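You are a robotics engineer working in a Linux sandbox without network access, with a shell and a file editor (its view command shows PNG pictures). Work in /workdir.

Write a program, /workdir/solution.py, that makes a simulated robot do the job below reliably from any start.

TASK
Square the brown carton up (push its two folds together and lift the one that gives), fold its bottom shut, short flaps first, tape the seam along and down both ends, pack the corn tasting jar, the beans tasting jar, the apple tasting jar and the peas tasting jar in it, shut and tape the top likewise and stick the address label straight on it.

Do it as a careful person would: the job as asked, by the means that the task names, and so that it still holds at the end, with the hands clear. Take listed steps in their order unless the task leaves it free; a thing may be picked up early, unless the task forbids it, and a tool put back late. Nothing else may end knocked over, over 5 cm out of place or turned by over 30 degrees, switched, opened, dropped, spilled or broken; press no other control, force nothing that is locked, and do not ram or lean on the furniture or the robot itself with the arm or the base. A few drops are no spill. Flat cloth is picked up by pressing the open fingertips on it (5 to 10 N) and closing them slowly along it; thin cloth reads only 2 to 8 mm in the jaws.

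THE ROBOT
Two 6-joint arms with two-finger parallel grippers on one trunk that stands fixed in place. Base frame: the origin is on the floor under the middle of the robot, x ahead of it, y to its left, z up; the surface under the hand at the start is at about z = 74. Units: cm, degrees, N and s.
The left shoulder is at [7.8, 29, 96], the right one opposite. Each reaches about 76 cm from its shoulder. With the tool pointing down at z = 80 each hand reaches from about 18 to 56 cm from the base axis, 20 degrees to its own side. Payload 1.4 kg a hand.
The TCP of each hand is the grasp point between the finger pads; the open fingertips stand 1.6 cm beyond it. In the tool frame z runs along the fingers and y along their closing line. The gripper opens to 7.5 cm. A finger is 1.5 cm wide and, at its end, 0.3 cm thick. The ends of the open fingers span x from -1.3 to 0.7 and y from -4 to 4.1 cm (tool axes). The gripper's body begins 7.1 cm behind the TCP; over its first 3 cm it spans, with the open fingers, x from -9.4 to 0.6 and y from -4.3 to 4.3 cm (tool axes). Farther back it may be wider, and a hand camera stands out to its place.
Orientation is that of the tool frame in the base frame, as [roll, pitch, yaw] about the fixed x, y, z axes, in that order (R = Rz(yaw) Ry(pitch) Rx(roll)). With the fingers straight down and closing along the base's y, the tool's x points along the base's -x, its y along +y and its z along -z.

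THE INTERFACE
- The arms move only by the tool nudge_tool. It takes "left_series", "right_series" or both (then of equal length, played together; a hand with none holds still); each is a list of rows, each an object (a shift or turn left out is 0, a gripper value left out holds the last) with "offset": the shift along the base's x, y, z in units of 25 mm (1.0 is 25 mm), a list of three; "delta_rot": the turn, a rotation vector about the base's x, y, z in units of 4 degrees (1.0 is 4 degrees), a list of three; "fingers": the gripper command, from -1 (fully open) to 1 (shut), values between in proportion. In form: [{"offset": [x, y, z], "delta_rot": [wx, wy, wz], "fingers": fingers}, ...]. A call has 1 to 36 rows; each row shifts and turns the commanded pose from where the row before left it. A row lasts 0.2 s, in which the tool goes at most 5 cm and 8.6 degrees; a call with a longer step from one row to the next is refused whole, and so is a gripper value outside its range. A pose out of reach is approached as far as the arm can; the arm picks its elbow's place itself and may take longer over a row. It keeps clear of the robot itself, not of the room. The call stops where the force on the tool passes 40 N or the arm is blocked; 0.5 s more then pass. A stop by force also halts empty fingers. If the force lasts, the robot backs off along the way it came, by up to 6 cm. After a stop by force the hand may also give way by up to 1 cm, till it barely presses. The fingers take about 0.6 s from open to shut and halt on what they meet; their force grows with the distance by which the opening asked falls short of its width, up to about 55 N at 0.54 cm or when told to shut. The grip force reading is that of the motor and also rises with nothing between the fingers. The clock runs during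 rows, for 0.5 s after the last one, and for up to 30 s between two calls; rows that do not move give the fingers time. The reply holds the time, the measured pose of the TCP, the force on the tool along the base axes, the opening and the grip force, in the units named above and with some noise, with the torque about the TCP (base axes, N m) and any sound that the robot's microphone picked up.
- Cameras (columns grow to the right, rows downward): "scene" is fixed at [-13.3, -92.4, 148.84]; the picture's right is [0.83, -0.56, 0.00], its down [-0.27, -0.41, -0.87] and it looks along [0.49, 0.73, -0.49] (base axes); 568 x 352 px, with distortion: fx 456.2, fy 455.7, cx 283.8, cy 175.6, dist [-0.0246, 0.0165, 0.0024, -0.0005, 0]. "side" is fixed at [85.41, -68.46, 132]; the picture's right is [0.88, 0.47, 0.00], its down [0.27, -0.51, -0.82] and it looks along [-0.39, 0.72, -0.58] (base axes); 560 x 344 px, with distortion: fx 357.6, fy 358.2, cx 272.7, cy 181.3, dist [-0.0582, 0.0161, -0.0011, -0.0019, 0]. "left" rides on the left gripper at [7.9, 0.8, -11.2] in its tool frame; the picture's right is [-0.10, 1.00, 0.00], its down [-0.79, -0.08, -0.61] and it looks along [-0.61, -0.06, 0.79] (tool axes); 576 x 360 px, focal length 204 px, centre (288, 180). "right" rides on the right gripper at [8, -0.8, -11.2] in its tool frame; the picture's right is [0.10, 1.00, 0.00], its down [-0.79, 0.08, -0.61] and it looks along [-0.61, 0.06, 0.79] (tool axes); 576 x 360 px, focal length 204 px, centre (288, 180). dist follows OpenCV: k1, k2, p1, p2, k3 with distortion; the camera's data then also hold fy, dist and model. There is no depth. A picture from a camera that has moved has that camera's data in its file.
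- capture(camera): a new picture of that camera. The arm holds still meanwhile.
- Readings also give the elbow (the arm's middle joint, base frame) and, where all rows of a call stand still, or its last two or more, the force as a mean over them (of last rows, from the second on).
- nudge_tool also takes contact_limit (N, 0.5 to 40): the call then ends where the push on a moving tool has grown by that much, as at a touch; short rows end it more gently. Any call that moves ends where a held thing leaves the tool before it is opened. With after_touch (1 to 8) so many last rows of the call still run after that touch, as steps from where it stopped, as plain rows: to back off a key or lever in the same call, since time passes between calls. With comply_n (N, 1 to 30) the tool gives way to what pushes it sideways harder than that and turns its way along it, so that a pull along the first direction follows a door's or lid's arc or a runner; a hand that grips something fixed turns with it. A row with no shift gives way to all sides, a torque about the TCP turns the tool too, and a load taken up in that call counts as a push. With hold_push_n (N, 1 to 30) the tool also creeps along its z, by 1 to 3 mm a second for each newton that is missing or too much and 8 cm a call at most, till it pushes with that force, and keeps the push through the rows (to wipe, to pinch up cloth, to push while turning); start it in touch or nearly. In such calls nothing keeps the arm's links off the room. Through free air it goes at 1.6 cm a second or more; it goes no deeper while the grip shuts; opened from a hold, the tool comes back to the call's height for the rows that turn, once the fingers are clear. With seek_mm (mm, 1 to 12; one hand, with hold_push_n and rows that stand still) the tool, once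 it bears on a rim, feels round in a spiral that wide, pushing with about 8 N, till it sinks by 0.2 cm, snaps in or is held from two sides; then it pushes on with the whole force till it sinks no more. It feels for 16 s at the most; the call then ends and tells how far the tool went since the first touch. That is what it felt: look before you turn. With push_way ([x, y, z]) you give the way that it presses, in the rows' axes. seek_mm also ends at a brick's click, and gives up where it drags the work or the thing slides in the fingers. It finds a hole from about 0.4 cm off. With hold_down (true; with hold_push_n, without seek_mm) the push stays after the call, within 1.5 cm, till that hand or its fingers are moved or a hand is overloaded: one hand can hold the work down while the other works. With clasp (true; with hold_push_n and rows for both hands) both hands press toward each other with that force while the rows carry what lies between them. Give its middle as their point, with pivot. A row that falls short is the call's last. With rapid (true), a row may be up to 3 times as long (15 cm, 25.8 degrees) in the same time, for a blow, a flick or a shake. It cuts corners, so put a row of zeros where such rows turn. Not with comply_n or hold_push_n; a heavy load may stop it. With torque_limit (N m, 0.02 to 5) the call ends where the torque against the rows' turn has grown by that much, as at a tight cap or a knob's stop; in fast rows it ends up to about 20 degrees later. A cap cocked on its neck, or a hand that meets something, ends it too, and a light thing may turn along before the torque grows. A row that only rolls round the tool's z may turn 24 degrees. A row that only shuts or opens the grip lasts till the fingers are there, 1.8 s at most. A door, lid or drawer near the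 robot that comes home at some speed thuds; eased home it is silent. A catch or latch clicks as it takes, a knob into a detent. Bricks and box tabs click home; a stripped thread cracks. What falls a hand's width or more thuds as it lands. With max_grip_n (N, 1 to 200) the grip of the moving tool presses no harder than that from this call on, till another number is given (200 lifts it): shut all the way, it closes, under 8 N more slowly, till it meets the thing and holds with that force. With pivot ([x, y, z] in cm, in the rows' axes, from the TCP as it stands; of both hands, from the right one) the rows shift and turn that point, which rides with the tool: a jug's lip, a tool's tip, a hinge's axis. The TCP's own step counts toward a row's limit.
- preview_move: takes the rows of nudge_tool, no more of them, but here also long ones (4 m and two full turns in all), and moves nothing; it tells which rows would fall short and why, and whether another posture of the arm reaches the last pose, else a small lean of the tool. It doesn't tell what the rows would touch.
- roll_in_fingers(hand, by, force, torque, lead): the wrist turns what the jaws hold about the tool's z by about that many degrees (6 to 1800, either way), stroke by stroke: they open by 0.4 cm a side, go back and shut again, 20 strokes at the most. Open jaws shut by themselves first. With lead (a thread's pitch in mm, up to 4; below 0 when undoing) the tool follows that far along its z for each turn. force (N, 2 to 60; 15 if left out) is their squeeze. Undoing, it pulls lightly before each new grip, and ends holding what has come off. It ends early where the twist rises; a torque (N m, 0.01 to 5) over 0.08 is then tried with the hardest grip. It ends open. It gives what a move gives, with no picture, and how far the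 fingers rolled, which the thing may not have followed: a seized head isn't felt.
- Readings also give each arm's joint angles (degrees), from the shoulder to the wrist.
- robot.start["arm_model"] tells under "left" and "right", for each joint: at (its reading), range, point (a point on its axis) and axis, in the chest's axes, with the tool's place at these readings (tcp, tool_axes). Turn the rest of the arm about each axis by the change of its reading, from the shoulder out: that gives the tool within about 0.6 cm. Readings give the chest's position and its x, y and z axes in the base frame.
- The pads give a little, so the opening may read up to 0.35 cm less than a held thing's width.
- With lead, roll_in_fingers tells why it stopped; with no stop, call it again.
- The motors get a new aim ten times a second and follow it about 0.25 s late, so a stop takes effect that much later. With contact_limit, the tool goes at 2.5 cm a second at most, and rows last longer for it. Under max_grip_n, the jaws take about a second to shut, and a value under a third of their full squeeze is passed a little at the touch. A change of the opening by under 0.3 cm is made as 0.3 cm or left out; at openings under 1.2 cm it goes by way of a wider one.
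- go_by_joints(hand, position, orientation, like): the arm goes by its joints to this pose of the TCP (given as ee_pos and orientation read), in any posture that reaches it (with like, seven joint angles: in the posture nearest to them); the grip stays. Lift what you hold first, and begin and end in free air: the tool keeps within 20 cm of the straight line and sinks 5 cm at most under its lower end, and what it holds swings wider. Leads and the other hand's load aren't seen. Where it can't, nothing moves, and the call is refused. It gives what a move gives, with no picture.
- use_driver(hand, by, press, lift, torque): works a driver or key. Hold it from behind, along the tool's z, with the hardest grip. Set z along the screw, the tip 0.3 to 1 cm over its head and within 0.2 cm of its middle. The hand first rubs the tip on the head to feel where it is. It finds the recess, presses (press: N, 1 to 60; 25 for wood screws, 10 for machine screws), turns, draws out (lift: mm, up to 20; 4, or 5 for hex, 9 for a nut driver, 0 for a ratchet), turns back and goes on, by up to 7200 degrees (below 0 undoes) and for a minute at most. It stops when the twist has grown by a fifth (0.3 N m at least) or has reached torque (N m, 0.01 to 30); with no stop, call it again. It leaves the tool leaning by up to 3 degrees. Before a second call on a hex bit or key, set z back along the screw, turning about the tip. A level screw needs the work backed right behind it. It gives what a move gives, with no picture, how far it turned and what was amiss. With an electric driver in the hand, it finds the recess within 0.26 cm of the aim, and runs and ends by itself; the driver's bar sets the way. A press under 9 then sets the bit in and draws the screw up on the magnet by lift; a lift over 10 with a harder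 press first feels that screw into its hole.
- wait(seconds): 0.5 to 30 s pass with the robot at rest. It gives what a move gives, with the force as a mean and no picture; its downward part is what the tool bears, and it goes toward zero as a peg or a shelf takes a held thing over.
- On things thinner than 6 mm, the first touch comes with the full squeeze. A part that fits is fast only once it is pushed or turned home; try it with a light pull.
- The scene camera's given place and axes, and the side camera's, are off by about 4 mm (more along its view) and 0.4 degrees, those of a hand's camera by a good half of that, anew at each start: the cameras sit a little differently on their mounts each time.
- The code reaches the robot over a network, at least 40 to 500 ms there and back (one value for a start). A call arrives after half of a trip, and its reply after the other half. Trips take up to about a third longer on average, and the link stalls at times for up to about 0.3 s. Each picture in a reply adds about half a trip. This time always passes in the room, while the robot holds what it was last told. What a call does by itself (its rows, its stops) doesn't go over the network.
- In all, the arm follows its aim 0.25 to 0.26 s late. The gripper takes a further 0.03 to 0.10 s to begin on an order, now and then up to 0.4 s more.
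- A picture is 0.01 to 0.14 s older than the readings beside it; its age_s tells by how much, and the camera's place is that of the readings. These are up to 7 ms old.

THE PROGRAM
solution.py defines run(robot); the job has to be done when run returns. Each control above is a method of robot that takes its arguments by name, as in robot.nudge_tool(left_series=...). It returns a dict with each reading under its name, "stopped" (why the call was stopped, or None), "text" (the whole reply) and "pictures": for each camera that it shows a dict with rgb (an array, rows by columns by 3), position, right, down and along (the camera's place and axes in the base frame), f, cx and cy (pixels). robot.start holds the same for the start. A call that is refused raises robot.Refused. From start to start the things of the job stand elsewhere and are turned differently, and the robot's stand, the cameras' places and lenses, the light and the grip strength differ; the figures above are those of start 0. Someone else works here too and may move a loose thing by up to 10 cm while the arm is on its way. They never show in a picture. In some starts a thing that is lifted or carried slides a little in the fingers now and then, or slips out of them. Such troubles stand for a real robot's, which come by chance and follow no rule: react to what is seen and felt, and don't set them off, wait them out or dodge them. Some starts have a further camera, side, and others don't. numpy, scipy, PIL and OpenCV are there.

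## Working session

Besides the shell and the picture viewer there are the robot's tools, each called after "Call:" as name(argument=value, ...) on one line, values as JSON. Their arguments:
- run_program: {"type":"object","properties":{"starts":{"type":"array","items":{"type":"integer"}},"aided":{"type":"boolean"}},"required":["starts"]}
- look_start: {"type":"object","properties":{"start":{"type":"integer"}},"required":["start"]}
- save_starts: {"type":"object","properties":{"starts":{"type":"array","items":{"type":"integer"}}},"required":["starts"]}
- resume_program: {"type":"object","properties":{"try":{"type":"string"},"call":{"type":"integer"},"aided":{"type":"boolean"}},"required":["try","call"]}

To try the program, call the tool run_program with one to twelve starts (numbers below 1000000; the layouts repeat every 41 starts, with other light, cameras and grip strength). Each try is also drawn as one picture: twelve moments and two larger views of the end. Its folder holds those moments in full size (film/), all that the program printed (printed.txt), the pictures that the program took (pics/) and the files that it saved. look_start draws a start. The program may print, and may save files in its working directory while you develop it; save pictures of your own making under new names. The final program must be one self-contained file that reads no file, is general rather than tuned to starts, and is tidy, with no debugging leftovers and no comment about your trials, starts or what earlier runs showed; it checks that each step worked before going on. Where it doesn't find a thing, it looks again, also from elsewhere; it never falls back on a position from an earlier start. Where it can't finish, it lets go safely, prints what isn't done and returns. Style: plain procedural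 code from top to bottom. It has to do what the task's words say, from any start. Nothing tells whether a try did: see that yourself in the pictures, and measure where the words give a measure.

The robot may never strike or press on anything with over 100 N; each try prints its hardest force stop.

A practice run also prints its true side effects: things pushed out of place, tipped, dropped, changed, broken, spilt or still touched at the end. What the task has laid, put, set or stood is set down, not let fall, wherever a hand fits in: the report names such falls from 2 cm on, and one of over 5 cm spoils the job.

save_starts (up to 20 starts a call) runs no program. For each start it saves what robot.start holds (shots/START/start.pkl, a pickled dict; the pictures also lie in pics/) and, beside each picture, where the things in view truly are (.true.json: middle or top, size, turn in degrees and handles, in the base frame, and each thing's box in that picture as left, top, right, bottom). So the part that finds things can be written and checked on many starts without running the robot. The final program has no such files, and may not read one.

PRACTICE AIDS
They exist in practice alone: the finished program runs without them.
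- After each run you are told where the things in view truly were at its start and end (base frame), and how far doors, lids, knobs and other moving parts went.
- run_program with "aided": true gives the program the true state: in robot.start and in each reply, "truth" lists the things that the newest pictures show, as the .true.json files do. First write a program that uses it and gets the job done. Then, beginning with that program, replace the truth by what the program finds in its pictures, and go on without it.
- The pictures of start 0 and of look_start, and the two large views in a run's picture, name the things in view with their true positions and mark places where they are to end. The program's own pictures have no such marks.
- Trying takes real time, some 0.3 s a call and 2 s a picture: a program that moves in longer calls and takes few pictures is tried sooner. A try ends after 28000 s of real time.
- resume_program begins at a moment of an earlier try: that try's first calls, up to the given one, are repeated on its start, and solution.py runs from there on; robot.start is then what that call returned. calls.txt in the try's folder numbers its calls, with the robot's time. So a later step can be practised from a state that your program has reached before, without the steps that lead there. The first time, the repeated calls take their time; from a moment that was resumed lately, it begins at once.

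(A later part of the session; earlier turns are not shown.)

```bash
cd /workdir && cat src/p1_arm.py
```

```text
"""Makes up the carton, packs the four jars in it, tapes it shut and labels it.

Lengths are in cm, angles in degrees, forces in N and torques in N m.
"""
from collections import namedtuple
from itertools import combinations, product

import cv2
import numpy as np
from scipy.ndimage import gaussian_filter1d, maximum_filter1d
from scipy.sparse.csgraph import dijkstra
from scipy.spatial.transform import Rotation

DEG = np.pi / 180
X, Y, Z = np.eye(3)
TABLE = 74.0
WIDE = 7.5
HINGE = (4.18, 4.57)    # from the carton's middle to the hinges of its short and its long flaps
FLAP = 6.85
JARS = ('corn', 'beans', 'apple', 'peas')
HANDS = ('left', 'right')
SIDE = {'left': -1, 'right': 1}
OTHER = {'left': 'right', 'right': 'left'}
SHOULDER = {'left': np.array([6, 30, 96.0]), 'right': np.array([6, -30, 96.0])}
UPPER_ARM, FOREARM, WRIST, HAND, HAND_OFFSET = 26.405, 25.22, 7.40, 16.63, 4.41
LOW = np.array([-148, -88, 2, -88, 2, -118.0])
HIGH = np.array([173, 118, 175, 88, 178, 118.0])
SERVO_GIVE = 1 / np.array([5, 5, 5, 0.33, 0.35, 0.21])      # degrees per N m that the readings show
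LINK_GIVE = np.array([0.04, 0.04, 0.04, 0.45, 0.5, 0.5])    # degrees per N m that they do not show
PARK = {'left': np.array([6, -10, 115, 55, 90, 0.0]), 'right': np.array([-20, -10, 115, 55, 90, 0.0])}

# A waypoint: the true pose of the TCP, the force and torque that it exerts, and the jaws' opening.
Way = namedtuple('Way', 'p R push gap')

RNG = np.random.default_rng(0)
LINK = {}       # the robot and its newest readings
SENT = {}       # per hand, the pose that the robot was last told
AIM = {}        # per hand, the waypoint that this stands for
HELD = {}       # per hand, the weight and the shape of what it carries
FAULT = {'left': np.zeros(17), 'right': np.zeros(17), 'scene': np.zeros(6), 'side': np.zeros(6)}
PLACE = {}      # where the things are
CARTON = {}     # how the carton stands, and its state: x, y, yaw, corner angle and the open end's four folds
SOLID = {}      # the boxes that they fill


# ---------------------------------------------------------------- geometry

def dot(a, b):
    return (a * b).sum(-1)


def norm(a):
    return np.sqrt(dot(a, a))


def unit(a):
    return a / (norm(a)[..., None] + 1e-9)


def spin(axis, angle):
    a = np.asarray(angle)[..., None, None] * DEG
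    K = np.array([[0, -axis[2], axis[1]], [axis[2], 0, -axis[0]], [-axis[1], axis[0], 0]])
    return np.eye(3) + np.sin(a) * K + (1 - np.cos(a)) * (K @ K)


def heading(yaw):
    return np.array([np.cos(yaw * DEG), np.sin(yaw * DEG), 0])


def bearing(v):
    return np.arctan2(v[1], v[0]) / DEG


def wrap(angle, period=360):
    return (angle + period / 2) % period - period / 2


def level(p, z):
    return np.array([p[0], p[1], z])


def tool(yaw=0, lean=0, roll=0):
    """Fingers down, rolled about the vertical, leaned to point ahead, and headed by yaw."""
    return spin(Z, yaw) @ spin(Y, -lean) @ spin(Z, roll) * [-1, 1, -1]


def way(p, R, gap, force=(0, 0, 0), at=None):
    p = np.asarray(p, float)
    torque = np.zeros(3) if at is None else np.cross(at - p, force) / 100
    return Way(p, R, np.concatenate([force, torque]), gap)


def shifted(w, by=0, gap=None):
    """The waypoint moved, and no longer pushing."""
    return way(w.p + by, w.R, w.gap if gap is None else gap)


def stack(ways):
    return Way(*[np.array(field, float) for field in zip(*ways)])


# ---------------------------------------------------------------- kinematics

def joints_for(hand, p, R):
    """The joint angles for a pose, and by how many degrees the elbow is short of its full stretch."""
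    s, x, z = SIDE[hand], R[..., 0], R[..., 2]
    d = p - HAND * z - HAND_OFFSET * x - SHOULDER[hand]
    out = unit(d * [1, 1, 0])
    across = np.cross(Z, out)
    sideways = dot(z, across)
    flat = unit(z - across * sideways[..., None])
    d = d - WRIST * flat
    r, up = dot(d, out) - 2, d[..., 2]
    span = np.hypot(r, up)
    bend = np.arccos(np.clip((span ** 2 - UPPER_ARM ** 2 - FOREARM ** 2) / (2 * UPPER_ARM * FOREARM), -1, 1))
    lift = np.arctan2(r, up) - np.arctan2(FOREARM * np.sin(bend), UPPER_ARM + FOREARM * np.cos(bend))
    bend = bend + 13.75 * DEG
    pitch = np.arctan2(dot(flat, out), flat[..., 2]) % (2 * np.pi)
    x0 = np.cross(across, flat)
    q = [s * np.arctan2(out[..., 1], out[..., 0]), lift, bend, pitch - lift - bend,
         np.pi / 2 - s * np.arcsin(np.clip(sideways, -1, 1)), s * np.arctan2(dot(x, np.cross(z, x0)), dot(x, x0))]
    return np.stack(q, -1) / DEG, (UPPER_ARM + FOREARM - 0.25 - span) * 8


def frames(hand, q):
    """The TCP, the tool's axes, and each joint's axis and a point on it."""
    s = SIDE[hand]
    A = spin(Z, s * q[..., 0])
    across = A[..., 1]
    shoulder = SHOULDER[hand] + 2 * A[..., 0]
    elbow = shoulder + UPPER_ARM * (A @ spin(Y, q[..., 1]))[..., 2]
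    cuff = elbow + FOREARM * (A @ spin(Y, q[..., 1] + q[..., 2] - 13.75))[..., 2]
    B = A @ spin(Y, q[..., 1] + q[..., 2] + q[..., 3])
    wrist = cuff + WRIST * B[..., 2]
    R = B @ spin(X, s * (q[..., 4] - 90)) @ spin(Z, s * q[..., 5])
    axes = np.stack([s * A[..., 2], across, across, across, s * B[..., 0], s * R[..., 2]], -2)
    points = np.stack([shoulder - 2 * A[..., 0], shoulder, elbow, cuff, wrist, wrist], -2)
    return wrist + HAND * R[..., 2] + HAND_OFFSET * R[..., 0], R, axes, points


def joint_torques(hand, q, push):
    """The joint torques that go into the push and into carrying what the hand holds."""
    p, R, axes, points = frames(hand, q)
    force, torque = push[..., :3], push[..., 3:]
    if hand in HELD:
        weight = HELD[hand]['weight'] * Z
        force, torque = force + weight, torque + np.cross(R @ HELD[hand]['middle'], weight) / 100
    return dot(axes, np.cross(p[..., None, :] - points, force[..., None, :]) / 100 + torque[..., None, :])


def misreading(hand, q, fault):
    """True minus read joint angles: the encoders' offsets and the sag under the arm's own weight."""
    _, R, axes, points = frames(hand, q)
    middles = (points[..., 1:5, :] + points[..., 2:6, :]) / 2
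    middles = np.concatenate([middles, (points[..., 5, :] + 7 * R[..., 2])[..., None, :]], -2)
    borne = np.triu(np.ones((6, 6)))[:, 1:] * [11.8, 9.8, 4.4, 3.4, 5.9]
    torque = dot(axes, np.cross(borne @ middles - borne.sum(1)[:, None] * points, -Z)) / 100
    give = np.array([0, 0.04, 0.02, 0.5, 1.3, 0]) + fault[..., 15:17] @ np.eye(6)[3:5]
    return fault[..., :6] + give * torque


def commanded(hand, w):
    """For waypoints: the joint angles to ask for, the true ones, and the degrees left to the arm's limits."""
    q, stretch = joints_for(hand, w.p - FAULT[hand][12:15], w.R)
    asked = q - misreading(hand, q, FAULT[hand]) + (SERVO_GIVE + LINK_GIVE) * joint_torques(hand, q, w.push)
    spare = np.minimum(np.minimum(asked, q) - LOW, HIGH - np.maximum(asked, q)).min(-1)
    return asked, q, np.minimum(spare, stretch)


def reading(hand, name):
    return np.array(LINK['now'][hand + '_' + name], float)


def read_pose(hand):
    return reading(hand, 'ee_pos'), Rotation.from_euler('xyz', reading(hand, 'orientation'), degrees=True).as_matrix()


def true_joints(hand):
    q = joints_for(hand, *read_pose(hand))[0]
    strain = (joints_for(hand, *SENT[hand])[0] - q) / SERVO_GIVE
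    return q + misreading(hand, q, FAULT[hand]) - LINK_GIVE * strain


def way_at(hand, q, gap):
    p, R = frames(hand, q)[:2]
    return way(p + FAULT[hand][12:15], R, gap)


def here(hand):
    """Where the hand truly is."""
    return way_at(hand, true_joints(hand), AIM[hand].gap if hand in AIM else WIDE)


def take_as_aim(hand):
    SENT[hand] = read_pose(hand)
    AIM[hand] = here(hand)


# ---------------------------------------------------------------- clearance

FINGER_BALLS = [(-0.3, 0.2, 0.9, 0.7), (-0.6, 0.3, -0.5, 1.0), (-0.2, 0.6, -2.2, 0.8), (-3.4, 0.6, -2.2, 1.1),
                (-0.3, 1.0, -4.2, 1.1), (-2.8, 1.0, -4.2, 1.2), (-5.4, 1.0, -4.2, 1.2), (-0.6, 1.3, -6.2, 1.3),
                (-4.4, 1.3, -6.2, 1.3), (-7.6, 1.3, -6.2, 1.3)]
# Balls that fill the hand, fingertips first: centre in the tool's axes, radius, and the finger they ride on.
HAND_BALLS = np.array([(x, s * y, z, r, s) for x, y, z, r in FINGER_BALLS for s in (1, -1)]
                      + [(x, y, -8.6, 1.6, 0) for x in (-0.9, -4.4, -7.9) for y in (-3, 0, 3)]
                      + [(-4.4, 0, -12.5, 3.3, 0), (-4.4, 0, -16.6, 3.8, 0), (2, 0, -11.2, 0.9, 0),
                         (5, 0, -11.2, 1.1, 0), (7.9, 0, -11.2, 2.0, 0)])


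def box(middle, half, axes=np.eye(3)):
    return np.asarray(middle, float), np.asarray(half, float), axes


BODY = [box([4, 0, 82], [11, 43, 5]), box([-4, 0, 115], [3.5, 3.5, 30])]


def solids(*without):
    return [b for name, boxes in SOLID.items() if name not in without for b in boxes]


def distance(points, boxes):
    least = np.full(points.shape[:-1], 99.0)
    for middle, half, axes in boxes:
        e = np.abs((points - middle) @ axes) - half
        least = np.minimum(least, norm(np.maximum(e, 0)) + np.minimum(e.max(-1), 0))
    return least


def arm_balls(hand, q, gap):
    """Centres and radii of balls that fill the hand, its load and the forearm, and their room to the robot."""
    p, R, axes, points = frames(hand, q)
    balls = np.concatenate([HAND_BALLS, HELD[hand]['balls']]) if hand in HELD else HAND_BALLS
    local = balls[:, :3] + np.asarray(gap)[..., None, None] / 2 * balls[:, 4:] * Y
    tip = p[..., None, :] + local @ np.swapaxes(R, -1, -2)
    shoulder, elbow, cuff, wrist = (points[..., k:k + 1, :] for k in (1, 2, 3, 4))
    upper = shoulder + (elbow - shoulder) * np.linspace(-0.2, 0.6, 5)[:, None]
    own = (norm(tip[..., None, :] - upper[..., None, :, :]).min(-1) - balls[:, 3] - 4).min(-1)
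    forearm = cuff + (elbow - cuff) * np.linspace(0, 1, 5)[:, None]
    centres = np.concatenate([tip, wrist - 6 * SIDE[hand] * axes[..., 4:5, :], forearm], -2)
    radii = np.r_[balls[:, 3], [3.8] * 6]
    own = np.minimum(own, (distance(centres, BODY) - radii).min(-1))
    return centres + FAULT[hand][12:15], radii, own


def between(a, b):
    """The room between two sets of balls."""
    (ca, ra), (cb, rb) = a[:2], b[:2]
    square = dot(ca, ca)[..., :, None] + dot(cb, cb)[..., None, :] - 2 * ca @ np.swapaxes(cb, -1, -2)
    return (np.sqrt(np.maximum(square, 0)) - ra[:, None] - rb).min((-1, -2))


def room(hand, plans, boxes, near=(), other=None, tips=4):
    """For each plan (a list of waypoints), the least room that it leaves; five degrees of joint range count as 1.

    The fingertips may touch the boxes in near, which holds a list of them for each waypoint or one for all;
    other holds the other hand's waypoints.
    """
    w = stack([stack(plan) for plan in plans])
    _, q, spare = commanded(hand, w)
    centres, radii, own = arm_balls(hand, q, w.gap)
    least = np.minimum(np.minimum(spare / 5, own), (distance(centres, boxes) - radii).min(-1))
    for k, touched in enumerate(near):
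        part = slice(None) if len(near) == 1 else k
        gaps = distance(centres[:, part, tips:], touched) - radii[tips:]
        least[:, part] = np.minimum(least[:, part], gaps.min(-1) + 0.8)
    if other is not None:
        o = stack(other)
        theirs = arm_balls(OTHER[hand], commanded(OTHER[hand], o)[1], o.gap)
        least = np.minimum(least, between((centres, radii), theirs) - 0.8)
    return least.min(1)


def choose(hand, plan, options, boxes, cost=None, enough=1.5, **around):
    """The option whose plan leaves enough room at the least cost, and the room that it leaves."""
    options = list(options)
    rooms = np.concatenate([room(hand, [plan(*o) for o in options[k:k + 200]], boxes, **around)
                            for k in range(0, len(options), 200)])
    costs = np.array([cost(*o) for o in options]) if cost else 0
    best = np.argmax(np.minimum(rooms, enough) + 0.05 * rooms - costs)
    return options[best], rooms[best]


# ---------------------------------------------------------------- motion

def need(condition, trouble):
    if not condition:
        raise RuntimeError(trouble)


def blend(a, b, count):
    turn = Rotation.from_matrix(b.R @ a.R.T).as_rotvec()
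    return [Way(a.p + t * (b.p - a.p), Rotation.from_rotvec(t * turn).as_matrix() @ a.R,
                a.push + t * (b.push - a.push), b.gap) for t in np.arange(1, count + 1) / count]


def strides(p, R):
    turns = Rotation.from_matrix(R[1:] @ np.swapaxes(R[:-1], 1, 2)).as_rotvec(degrees=True)
    return np.diff(p, axis=0), turns


def send(tracks, **limits):
    """Plays one waypoint a row for each hand; True if the robot stopped before the end."""
    poses, finer = {}, 1
    for hand, track in tracks.items():
        asked, _, spare = commanded(hand, stack(track))
        need(spare.min() > -1.5, 'a place is out of the %s hand\'s reach' % hand)
        p, R = frames(hand, asked)[:2]
        poses[hand] = np.concatenate([[SENT[hand][0]], p]), np.concatenate([[SENT[hand][1]], R])
        shifts, turns = strides(*poses[hand])
        finer = max(finer, int(max(norm(shifts).max() / 4.9, norm(turns).max() / 8.5)) + 1)
    count = max(1, 36 // finer)
    for first in range(0, len(track), count):
        series = {}
        for hand, (p, R) in poses.items():
            p, R, part = p[first:first + count + 1], R[first:first + count + 1], tracks[hand][first:first + count]
            series[hand + '_series'] = [
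                {'offset': (shift / 2.5 / finer).tolist(), 'delta_rot': (turn / 4 / finer).tolist(),
                 'fingers': float(1 - 2 * w.gap / WIDE)}
                for shift, turn, w in zip(*strides(p, R), part) for _ in range(finer)]
            SENT[hand], AIM[hand] = (p[-1], R[-1]), part[-1]
        reply = LINK['now'] = LINK['robot'].nudge_tool(**series, **limits)
        for hand in tracks:
            if reply['stopped'] or hand + ' hand out of reach' in reply['text']:
                take_as_aim(hand)
        if reply['stopped']:
            return True
    return False


def move(ways, step=3.0, turn=7.5, **limits):
    """Moves the hands straight through their waypoints, which they reach at the same moments."""
    tracks = {hand: [AIM[hand]] for hand in ways}
    for targets in zip(*ways.values()):
        count = 1
        for hand, target in zip(ways, targets):
            shift, angle = strides(*frames(hand, commanded(hand, stack([tracks[hand][-1], target]))[0])[:2])
            count = max(count, int(np.ceil(max(norm(shift[0]) / step, norm(angle[0]) / turn))))
        for hand, target in zip(ways, targets):
            tracks[hand] += blend(tracks[hand][-1], target, count)
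    stopped = send({hand: track[1:] for hand, track in tracks.items()}, **limits)
    need(not stopped or 'contact_limit' in limits, 'a move was cut short: %s' % LINK['now']['stopped'])
    return stopped


def go(hand, *ways, **pace):
    return move({hand: ways}, **pace)


def set_jaws(hand, gap, rows=3, **limits):
    """Opens or shuts the jaws and returns their opening."""
    send({hand: [AIM[hand]._replace(gap=gap)] * rows}, **limits)
    return float(reading(hand, 'grip_width'))


def gap_on_way(hand, q, goal):
    """The jaws keep their opening for the first half of a way."""
    p = frames(hand, q)[0] + FAULT[hand][12:15]
    return np.where(norm(p - AIM[hand].p) < norm(p - goal.p) - 0.1, AIM[hand].gap, goal.gap)


def route(hand, goal, boxes):
    """Joint angles to pass on a free way to the goal, found on a random roadmap; None if there is none."""
    ends = commanded(hand, stack([AIM[hand], goal]))[1]
    theirs = arm_balls(OTHER[hand], true_joints(OTHER[hand]), AIM[OTHER[hand]].gap)
    end_points = frames(hand, ends)[0]
    lever = np.array([0.7, 0.7, 0.6, 0.4, 0.35, 0.25])

    def free(q):
        centres, radii, own = arm_balls(hand, q, gap_on_way(hand, q, goal))
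        around = np.minimum((distance(centres, boxes) - radii).min(-1), between((centres, radii), theirs) - 1)
        return np.minimum(around, own)

    def spare(q):
        wanted = (end_room + 0.15 * norm(frames(hand, q)[0][:, None] - end_points)).min(1)
        return free(q) - np.minimum(wanted, 2) + 0.3

    end_room = free(ends)
    for count, spread in ((0, 0), (80, 12), (160, 22), (240, 35)):
        t = np.clip(RNG.uniform(-0.4, 1.4, (count, 1)), 0, 1)
        scatter = RNG.normal(0, spread, (count, 6)) * RNG.uniform(0.2, 1.2, (count, 1))
        extra = np.clip(ends[0] + t * (ends[1] - ends[0]) + scatter, LOW + [6, 6, 28, 6, 6, 6], HIGH - 6)
        nodes = np.concatenate([ends, extra[spare(extra) > 0][:70]]) if count else ends
        length = norm((nodes[:, None] - nodes) * lever) + 3
        checked = np.zeros(length.shape, bool)
        for _ in range(250):
            total, before = dijkstra(length, indices=1, return_predecessors=True)
            if not np.isfinite(total[0]):
                break
            path = [0]
            while path[-1] != 1:
                path.append(before[path[-1]])
            for a, b in zip(path, path[1:]):
                if not checked[a, b] and spare(np.linspace(nodes[a], nodes[b], int(length[a, b] / 1.5))).min() < 0:
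                    length[a, b] = length[b, a] = 0
                    break
                checked[a, b] = checked[b, a] = True
            else:
                return nodes[path]
    return None


def travel(hand, goal, without=(), step=4.2, turn=7.5):
    """Takes the hand through free air to the goal, round everything that is known."""
    need(commanded(hand, goal)[2] > -1, 'a place is out of the %s hand\'s reach' % hand)
    path = route(hand, goal, solids(*without))
    need(path is not None, 'the %s hand finds no free way' % hand)
    track = []
    for a, b in zip(path, path[1:]):
        shifts, turns = strides(*frames(hand, np.linspace(a, b, 21))[:2])
        rows = np.r_[0, np.cumsum(np.maximum(norm(shifts) / step, norm(turns) / turn) + 1e-6)]
        times = np.interp(np.linspace(0, rows[-1], int(rows[-1]) + 2)[1:], rows, np.linspace(0, 1, 21))
        track += [way_at(hand, q, gap_on_way(hand, q, goal)) for q in a + np.outer(times, b - a)]
    stopped = send({hand: track})
    need(not stopped, 'a move was cut short: %s' % LINK['now']['stopped'])
    if hand not in HELD and norm(read_pose(hand)[0] - SENT[hand][0]) > 0.7:
        take_as_aim(hand)
    if norm(AIM[hand].p - goal.p) > 0.3:
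        go(hand, goal)


def park(hand):
    travel(hand, way_at(hand, PARK[hand], AIM[hand].gap))


def hold(hand, weight, middle, centres, radius):
    """Notes what the hand has taken: its weight and balls that fill it, given where they are now."""
    w = AIM[hand]
    local = (np.asarray(centres) - w.p) @ w.R
    HELD[hand] = {'weight': weight, 'middle': (middle - w.p) @ w.R,
                  'balls': np.c_[local, np.broadcast_to(radius, len(local)), np.zeros(len(local))]}


def heard(sound):
    return any(sound in line for line in LINK['now']['text'].split('\n') if line.startswith('heard'))
```

```bash
cd /workdir && cat src/p5_square.py && cat dev.py
```

```text
# ---------------------------------------------------------------- squaring the carton and standing it up

def outline(place, half_x, half_y):
    """Points round a rectangle on the table."""
    corners = np.array([(1, 1, 0), (-1, 1, 0), (-1, -1, 0), (1, -1, 0), (1, 1, 0)]) * [half_x, half_y, 0]
    return level(place, TABLE + 0.5) + pieces(corners, 10)[:, 0] @ spin(Z, place[2]).T


def others():
    return solids('table', 'flat carton', 'carton')


def squaring_ways(hand, place, angles, tilt, lean):
    """The hand at its fold of the flat carton while the short walls rise by these angles."""
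    ex = heading(place[2])
    ways = []
    for angle in angles:
        rise = 13.5 * (np.cos(angle * DEG) * ex + np.sin(angle * DEG) * Z)
        push = np.interp(angle, [1, 2, 10, 30, 60], [0, 22, 20, 10, 6]) * unit(19 * ex + rise)
        foot = level(place, TABLE)
        if hand == 'left':
            R = spin(ex, tilt) @ tool(place[2], lean, 90)
            tip = foot - 16.9 * ex + (0.1 + abs(R[2, 0])) * Z
            ways.append(way(tip - R @ [-0.3, 0, 1.6], R, 0, 0.9 * dot(push, ex) * ex - 6 * Z))
        else:
            on_top = np.interp(angle, [80, 98], [0, 1])
            R = spin(ex, tilt) @ tool(place[2] + 180, np.interp(angle, [80, 98, 125], [lean, 6, 0]), -90)
            sideways = 2.85 + np.interp(angle, [120, 150], [0, 6.5])
            height = np.interp(angle, [2, 30, 80, 98, 125], [-0.15, -0.2, -0.3, -0.2, 0.5]) + abs(R[2, 0])
            tip = foot + rise + sideways * ex + height * Z
            ways.append(way(tip - R @ [-0.3, -2, 1.6], R, 4, (on_top - 1) * push - on_top * (9 * Z + 1.5 * ex)))
    return ways


def pinch_way(state, axes, origin, tilt, facing, lean=0, gap=0):
    """The right hand on the long flap that lies uppermost while the carton is on its side."""
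    R = axes @ spin(Y, tilt) @ spin(X, -lean) * [facing, -facing, -1]
    return way(origin + axes @ (6.93 * heading(state[3]) + (HINGE[1] + 3) * Z), R, gap)


def squaring_plan(place):
    """How each hand is to be held for squaring the carton at this place, and the room that this leaves."""
    grips, least = {}, 9
    for hand, angles, leans in (('left', [1, 2], (25, 12)), ('right', [1, 2, 50, 80, 98, 150], (25,))):
        def plan(*grip):
            ways = squaring_ways(hand, place, angles, *grip)
            return [shifted(ways[0], (1.5 + up // 8) * SIDE[hand] * heading(place[2]) + up * Z) for up in (8, 5, 0)] + ways

        grips[hand], spare = choose(hand, plan, product((-24, -12, 0, 12, 24), leans), others(),
                                    lambda tilt, lean: abs(tilt) / 40 - lean / 100)
        least = min(least, spare)
    lying = level(place, STANCES['lying'][1]) - 2 * heading(place[2]), spin(Z, place[2]) @ spin(X, 90)
    return grips, min(least, standing_plan([0, 0, 0, 85], *lying)[1])


def standing_ways(state, origin, axes, tilt, facing, half_turn, ahead):
    """The right hand's way to the upper flap, on till the carton hangs from it, down at the work place, and off."""
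    at = pinch_way(state, axes, origin, tilt, facing, 35, WIDE)
    out, place = axes[:, 2], PLACE['work']
    ways = [shifted(at, 6.5 * out + 3.7 * Z), shifted(at, 1.2 * Z)]
    for raised, lean, up, on in ((0, 35, 0.6, 0), (12, 36, 3.5, 0.2), (35, 30, 6, 0.5), (62, 18, 7.5, 0.8), (84, 2, 8.5, 1)):
        R = pinch_way(state, spin(axes[:, 0], -raised) @ axes, origin, tilt, facing, lean).R
        ways.append(way(at.p + up * Z - on * ahead * out, R, 0))
    down = pinch_way(state, spin(Z, place[2] + half_turn), level(place, STANCES['on legs'][1]), tilt, facing)
    return ways + [shifted(down, 3.2 * Z), down, shifted(down, 6 * Z - 6 * heading(place[2]), 4)]


def standing_plan(state, origin, axes):
    options = [(tilt, facing, 90 + 90 * facing, ahead) for tilt in (-24, -12, 0, 12, 24) for facing in (1, -1)
               for ahead in (8, 4, 0, -4)]
    return choose('right', lambda *grip: standing_ways(state, origin, axes, *grip), options, others(),
                  lambda tilt, facing, half_turn, ahead: abs(tilt) / 60 - ahead / 40)


def squaring_place():
    """The place nearest to the flat carton's where there is room to square it."""
    now = PLACE['flat carton']
    places = np.array([now] + list(product(range(30, 48, 2), range(-32, -3, 2), range(-125, -44, 10))))
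    best = -99, now
    for place in places[np.argsort(norm((places - now) * [1, 1, 0.25]))]:
        swept = distance(np.array([outline(p, 16.5, 11.4) for p in np.linspace(now, place, 9)]), others()).min(1)
        spare = min(swept.min() + max(0, 1 - swept[0]), on_table(outline(place, 16.5, 4.5)).min() + 2)
        if spare > best[0]:
            spare = min(spare, squaring_plan(place)[1] - 0.5 * (place != now).any())
            best = max(best, (spare, place), key=lambda result: result[0])
        if best[0] > 0.7:
            break
    return best[1]


def sliding_ways(goal):
    """The right hand's way to draw the flat carton to the goal with both open fingertips pressed on it."""
    now = PLACE['flat carton']

    def plan(along, across, twist, lean):
        ways = []
        for place in np.linspace(now, goal, 5):
            tip = level(place, TABLE + 1) + spin(Z, place[2]) @ [along, across, 0]
            lean_here = lean + np.interp(norm((tip - SHOULDER['right'])[:2]), [40, 60], [0, 40])
            R = tool(place[2] - (now[2] + goal[2]) / 2 + twist, lean_here)
            ways.append(way(tip - 1.6 * R[:, 2], R, WIDE, -9 * Z + 3 * unit(level(place - now, 0))))
        return [shifted(ways[0], 7 * Z), shifted(ways[0], 0.5 * Z)] + ways + [shifted(ways[-1], up * Z) for up in (0.5, 7)]

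    grip, _ = choose('right', plan, product((-7, -3), (-3, 0, 3), range(-30, 61, 15), (0, 15)), others(),
                     lambda along, across, twist, lean: (abs(along + 3) + abs(across)) / 30 + lean / 100)
    return plan(*grip)


def slide_flat(goal):
    park('left')
    ways = approach('right', lambda: sliding_ways(goal), lambda: look_again('flat carton', 'right'))
    go('right', ways[1], step=2)
    go('right', *ways[2:-1], step=0.8, turn=2.5)
    go('right', ways[-1])
    views = [glance('right', level(goal, TABLE), 32)] + fixed_views()
    note('flat carton', locate(views, 'flat carton', goal, 18)[0])


def raise_walls(place, grips):
    """Pushes the folds together, lifts the right one and bends the corners well past square, as they spring back."""
    def both(angles, **pace):
        move({hand: squaring_ways(hand, place, angles, *grips[hand]) for hand in HANDS}, **pace)

    ex = heading(place[2])
    move({hand: [shifted(AIM[hand], -4.7 * Z)] for hand in HANDS}, step=1.2)
    both([1, 2], step=0.5, turn=2)
    both(range(4, 99, 2), step=0.8, turn=2.5)
    go('left', shifted(AIM['left'], -1.5 * ex + Z), shifted(AIM['left'], -3.5 * ex + 8 * Z), step=2)
    note_carton(np.r_[place[:2] - 7.7 * ex[:2], place[2], 98, np.zeros(4)], 'lying')
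    del SOLID['flat carton']
    park('left')
    bent = squaring_ways('right', place, range(100, 149, 3), *grips['right'])
    go('right', *bent, step=0.8, turn=2.5)
    go('right', shifted(bent[-1], 2.5 * ex + 4 * Z), shifted(bent[-1], 7 * ex + 7 * Z),
       shifted(bent[-1], 11 * ex + 9 * Z), step=1)
    note_carton(np.r_[place[:2], place[2], 85, np.zeros(4)])


def square_up():
    PLACE['work'] = work_place()
    for _ in range(7):
        goal = squaring_place()
        if (goal != PLACE['flat carton']).any():
            slide_flat(goal)
            continue
        grips, _ = squaring_plan(goal)
        ready = {hand: shifted(squaring_ways(hand, goal, [1], *grips[hand])[0], 1.5 * SIDE[hand] * heading(goal[2]) + 5 * Z)
                 for hand in HANDS}
        for hand in ('right', 'left'):
            travel(hand, ready[hand])
        if look_again('flat carton', 'right') < 0.7:
            travel('right', ready['right'])
            raise_walls(PLACE['flat carton'], grips)
            see_carton('right', loose=2.5, folds=3)
            need(CARTON['state'][3] > 70, 'the carton does not stay square')
            return
    need(False, 'there is no room to square the carton')


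def work_place():
    """Where the carton is to stand, as (x, y, yaw): within the right hand's reach, and as near the left as it can."""
    for azimuth in range(30, 0, -1):
        place = level(SHOULDER['right'] + 41 * heading(azimuth), azimuth - 26)
        if distance(outline(place, 9.9, 7.1), others()).min() > 3.5:
            break
    return place + max(0, 1 - on_table(outline(place, 9.9, 7.1)).min()) * X


def stand_up(stance):
    """Takes the carton by its uppermost flap and stands it at the work place with that end up."""
    for _ in range(4):
        state, (origin, axes) = CARTON['state'], carton_frame()
        grip, _ = standing_plan(state, origin, axes)
        ways = standing_ways(state, origin, axes, *grip)
        travel('right', ways[0])
        if see_carton('right', 0.7, 3, [look('right')] + fixed_views()) < 1.2 and norm(AIM['right'].p - ways[0].p) < 1:
            break
    go('right', ways[1], step=1.5)
    go('right', ways[2]._replace(gap=2.2), step=0.2, max_grip_n=25)
    go('right', ways[3]._replace(gap=2.2), step=1)
    set_jaws('right', 0, 5)
    go('right', *ways[4:-3], step=1, turn=4)
    above, down, clear = ways[-3:]
    travel('right', above, without=['carton'], step=2, turn=5)
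    go('right', shifted(down, 0.3 * Z), step=0.6)
    set_jaws('right', 4)
    go('right', clear, step=1.5)
    note_carton(np.r_[PLACE['work'], state[3:]], stance)
    see_carton('right', loose=2, folds=8)
import sys,pickle,time,os,traceback
sys.path.insert(0,'/workdir')
import job
from job import *
np.set_printoptions(precision=2,suppress=True,linewidth=170)
TRUE={}
def tone(rgb):
    red, green, blue = cv2.split(np.log(cv2.GaussianBlur(rgb.astype(np.float32), (0, 0), 0.6) + 12))
    return cv2.merge([green, 3 * (red - green), 1.5 * (green - blue)])
def slim(views): return [{k:(x.astype(np.float16) if k=='clear' else x) for k,x in v.items() if k!='tone'} for v in views]
def fat(views): return [dict(v,clear=v['clear'].astype(np.float32),tone=tone(v['rgb'])) for v in views]
class Spy:
    def __init__(s,robot): s.robot=robot; s.start=robot.start; s.n=0; s.note(robot.start)
    def note(s,r):
        for t in r.get('truth',[]): TRUE[t['name'].replace('brown carton ','')]=dict(t,call=s.n)
        for l in r.get('text','').split('\n'):
            if s.n and l and not l.startswith(('left_','right_','clock','chest','stopped','picture','A new','truth')) and 'joints allow' not in l and not(l.startswith('heard') and 'thud' not in l) and 'left_ee_pos' in r:
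                print('  NOTE',s.n,l.replace(' hand out of reach, approached as far as the arm can','')[:110])
    def __getattr__(s,name):
        def call(**kw):
            s.n+=1; r=getattr(s.robot,name)(**kw)
            if name!='capture': r.pop('truth',None); s.moved=s.n
            s.note(r); return r
        return call
def true_places(T):
    P={}
    if 'inside' in T:
        i=T['inside']; P['flat carton']=np.r_[(np.array(i['top'])+4*heading(i['yaw']+90)+6.75*heading(i['yaw']))[:2],i['yaw']]
    for k,n,d in [('board','tasting jar board',0),('label','address label',90),('gun','red tape gun',0)]+[(j,j+' tasting jar',0) for j in ('corn','beans','apple','peas')]:
        if n in T: P[k]=np.r_[T[n]['centre'][:2],T[n]['yaw']+d]
    return P
def true_carton(tag=''):
    T={k:t for k,t in TRUE.items() if t['call']>LINK['robot'].moved}; sh=None
    for n in ('left wall','right wall','back wall'):
        if n in T: sh=T[n]['now'] if n!='back wall' else 180-T[n]['now']
    if sh is None: return print(tag,'no truth')
    k=np.cos(sh*DEG)*6.8; s=np.sin(sh*DEG); W={'front':(-k,-6.9*s,4.55),'back':(k,6.9*s,4.55),'left':(-9.7,0,4.2),'right':(9.7,0,4.2)}; A=[]; B=[]
    for w,(a,b,h) in W.items():
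        n='brown carton' if w=='front' else w+' wall'
        if n in T: A.append([a,b,0]); B.append(T[n]['centre'])
        for e,sg in (('top',-1),('bottom',1)):
            if '%s %s flap'%(w,e) in T: A.append([a,b,sg*h]); B.append(T['%s %s flap'%(w,e)]['pivot'])
    A=np.array(A); B=np.array(B); M=Rotation.align_vectors(B-B.mean(0),A-A.mean(0))[0].as_matrix(); O=B.mean(0)-M@A.mean(0)
    o,ax=carton_frame(); end='bottom' if M[:,2]@ax[:,2]>0 else 'top'; f=[]
    for d in (X,Y,-X,-Y):
        w=max(W,key=lambda w:unit(M@[*W[w][:2],0])@ax@d); t=T.get('%s %s flap'%(w,end)); f.append('%d'%round(t['now']) if t else '?')
    x=M[:,0]*np.sign(M[:,0]@ax[:,0]); z=M[:,2]*np.sign(M[:,2]@ax[:,2]); r=Rotation.from_matrix(np.c_[x,np.cross(z,x),z]@ax.T).as_rotvec(degrees=True)
    st=CARTON['state']; print(tag,'n%d t%d'%(LINK['robot'].n,LINK['now']['clock']),'est %.1f %.1f y%d s%d'%tuple(st[:4]),*st[4:].round().astype(int),'| true d%.1f %.1f %.1f r%d %d %d s%d'%(*(O-o),*r.round(),sh),*f)
SCORE=[0]
def spy_on():
    f0,s0=job.fit,job.see_carton
    def fit(*a,**k):
        r=f0(*a,**k); SCORE[0]=r[1]; return r
    def see(*a,**k):
        try: return s0(*a,**k)
        finally: true_carton('see %.2f'%SCORE[0])
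    job.fit,job.see_carton=fit,see; n0=job.send; l0=job.settle
    def trace(*a): print(LINK['robot'].n,*a,file=open('trace.txt','a'))
    def send(tracks,**k):
        r=n0(tracks,**k); f=[x.name for x in traceback.extract_stack() if x.name not in('send','go','move','both')][-1]
        trace(f,*['%s tip%s d%s F%s T%s w%.1f'%(h[0],(here(h).p+1.6*here(h).R[:,2]).round(1),(here(h).p-AIM[h].p).round(1),reading(h,'force').round().astype(int),reading(h,'wrist_torque').round(1),reading(h,'grip_width')) for h in tracks]); return r
    def settle(v,k,p):
        r=l0(v,k,p); trace('settle',k,len(v),r[0].round(1),'%.2f'%r[1]); return r
    job.send,job.settle=send,settle
STATE=('SENT','AIM','HELD','FAULT','PLACE','SOLID','CARTON')
def save(name):
    pickle.dump(({k:getattr(job,k) for k in STATE},{k:v for k,v in LINK.items() if k not in('robot','now')},LINK['robot'].n,LINK['now']['clock']),open('state_%s.pkl'%name,'wb')); print('== %s n%d t%d'%(name,LINK['robot'].n,LINK['now']['clock']))
def restore(robot):
    import glob
    for f in sorted(glob.glob('/workdir/runs/*/state_*.pkl'),reverse=True):
        S,L,n,t=pickle.load(open(f,'rb'))
        if abs(t-robot.start['clock'])<0.25 and all(norm(S['SENT'][h][0]-robot.start[h+'_ee_pos'])<6 for h in HANDS):
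            for k in STATE: getattr(job,k).clear(); getattr(job,k).update(S[k])
            LINK.update(L,robot=robot,now=robot.start); robot.n=robot.moved=n; return f.split('state_')[1][:-4]
    raise RuntimeError('no state for %s'%robot.start['clock'])
def practise(robot,steps):
    robot=Spy(robot); spy_on(); names=[n for n,_ in steps]
    if robot.start['clock']>1: steps=steps[names.index(restore(robot))+1:]
    else: connect(robot)
    for n,f in steps:
        try: f()
        except Exception as e:
            print('FAILED',n,'n%d'%robot.n,repr(e)[:200],[(x.name,x.lineno) for x in traceback.extract_tb(e.__traceback__)[2:]]); fixed_views(); 'state' in CARTON and true_carton('end'); return
        LINK['now']=robot.wait(seconds=0.5); save(n)
```

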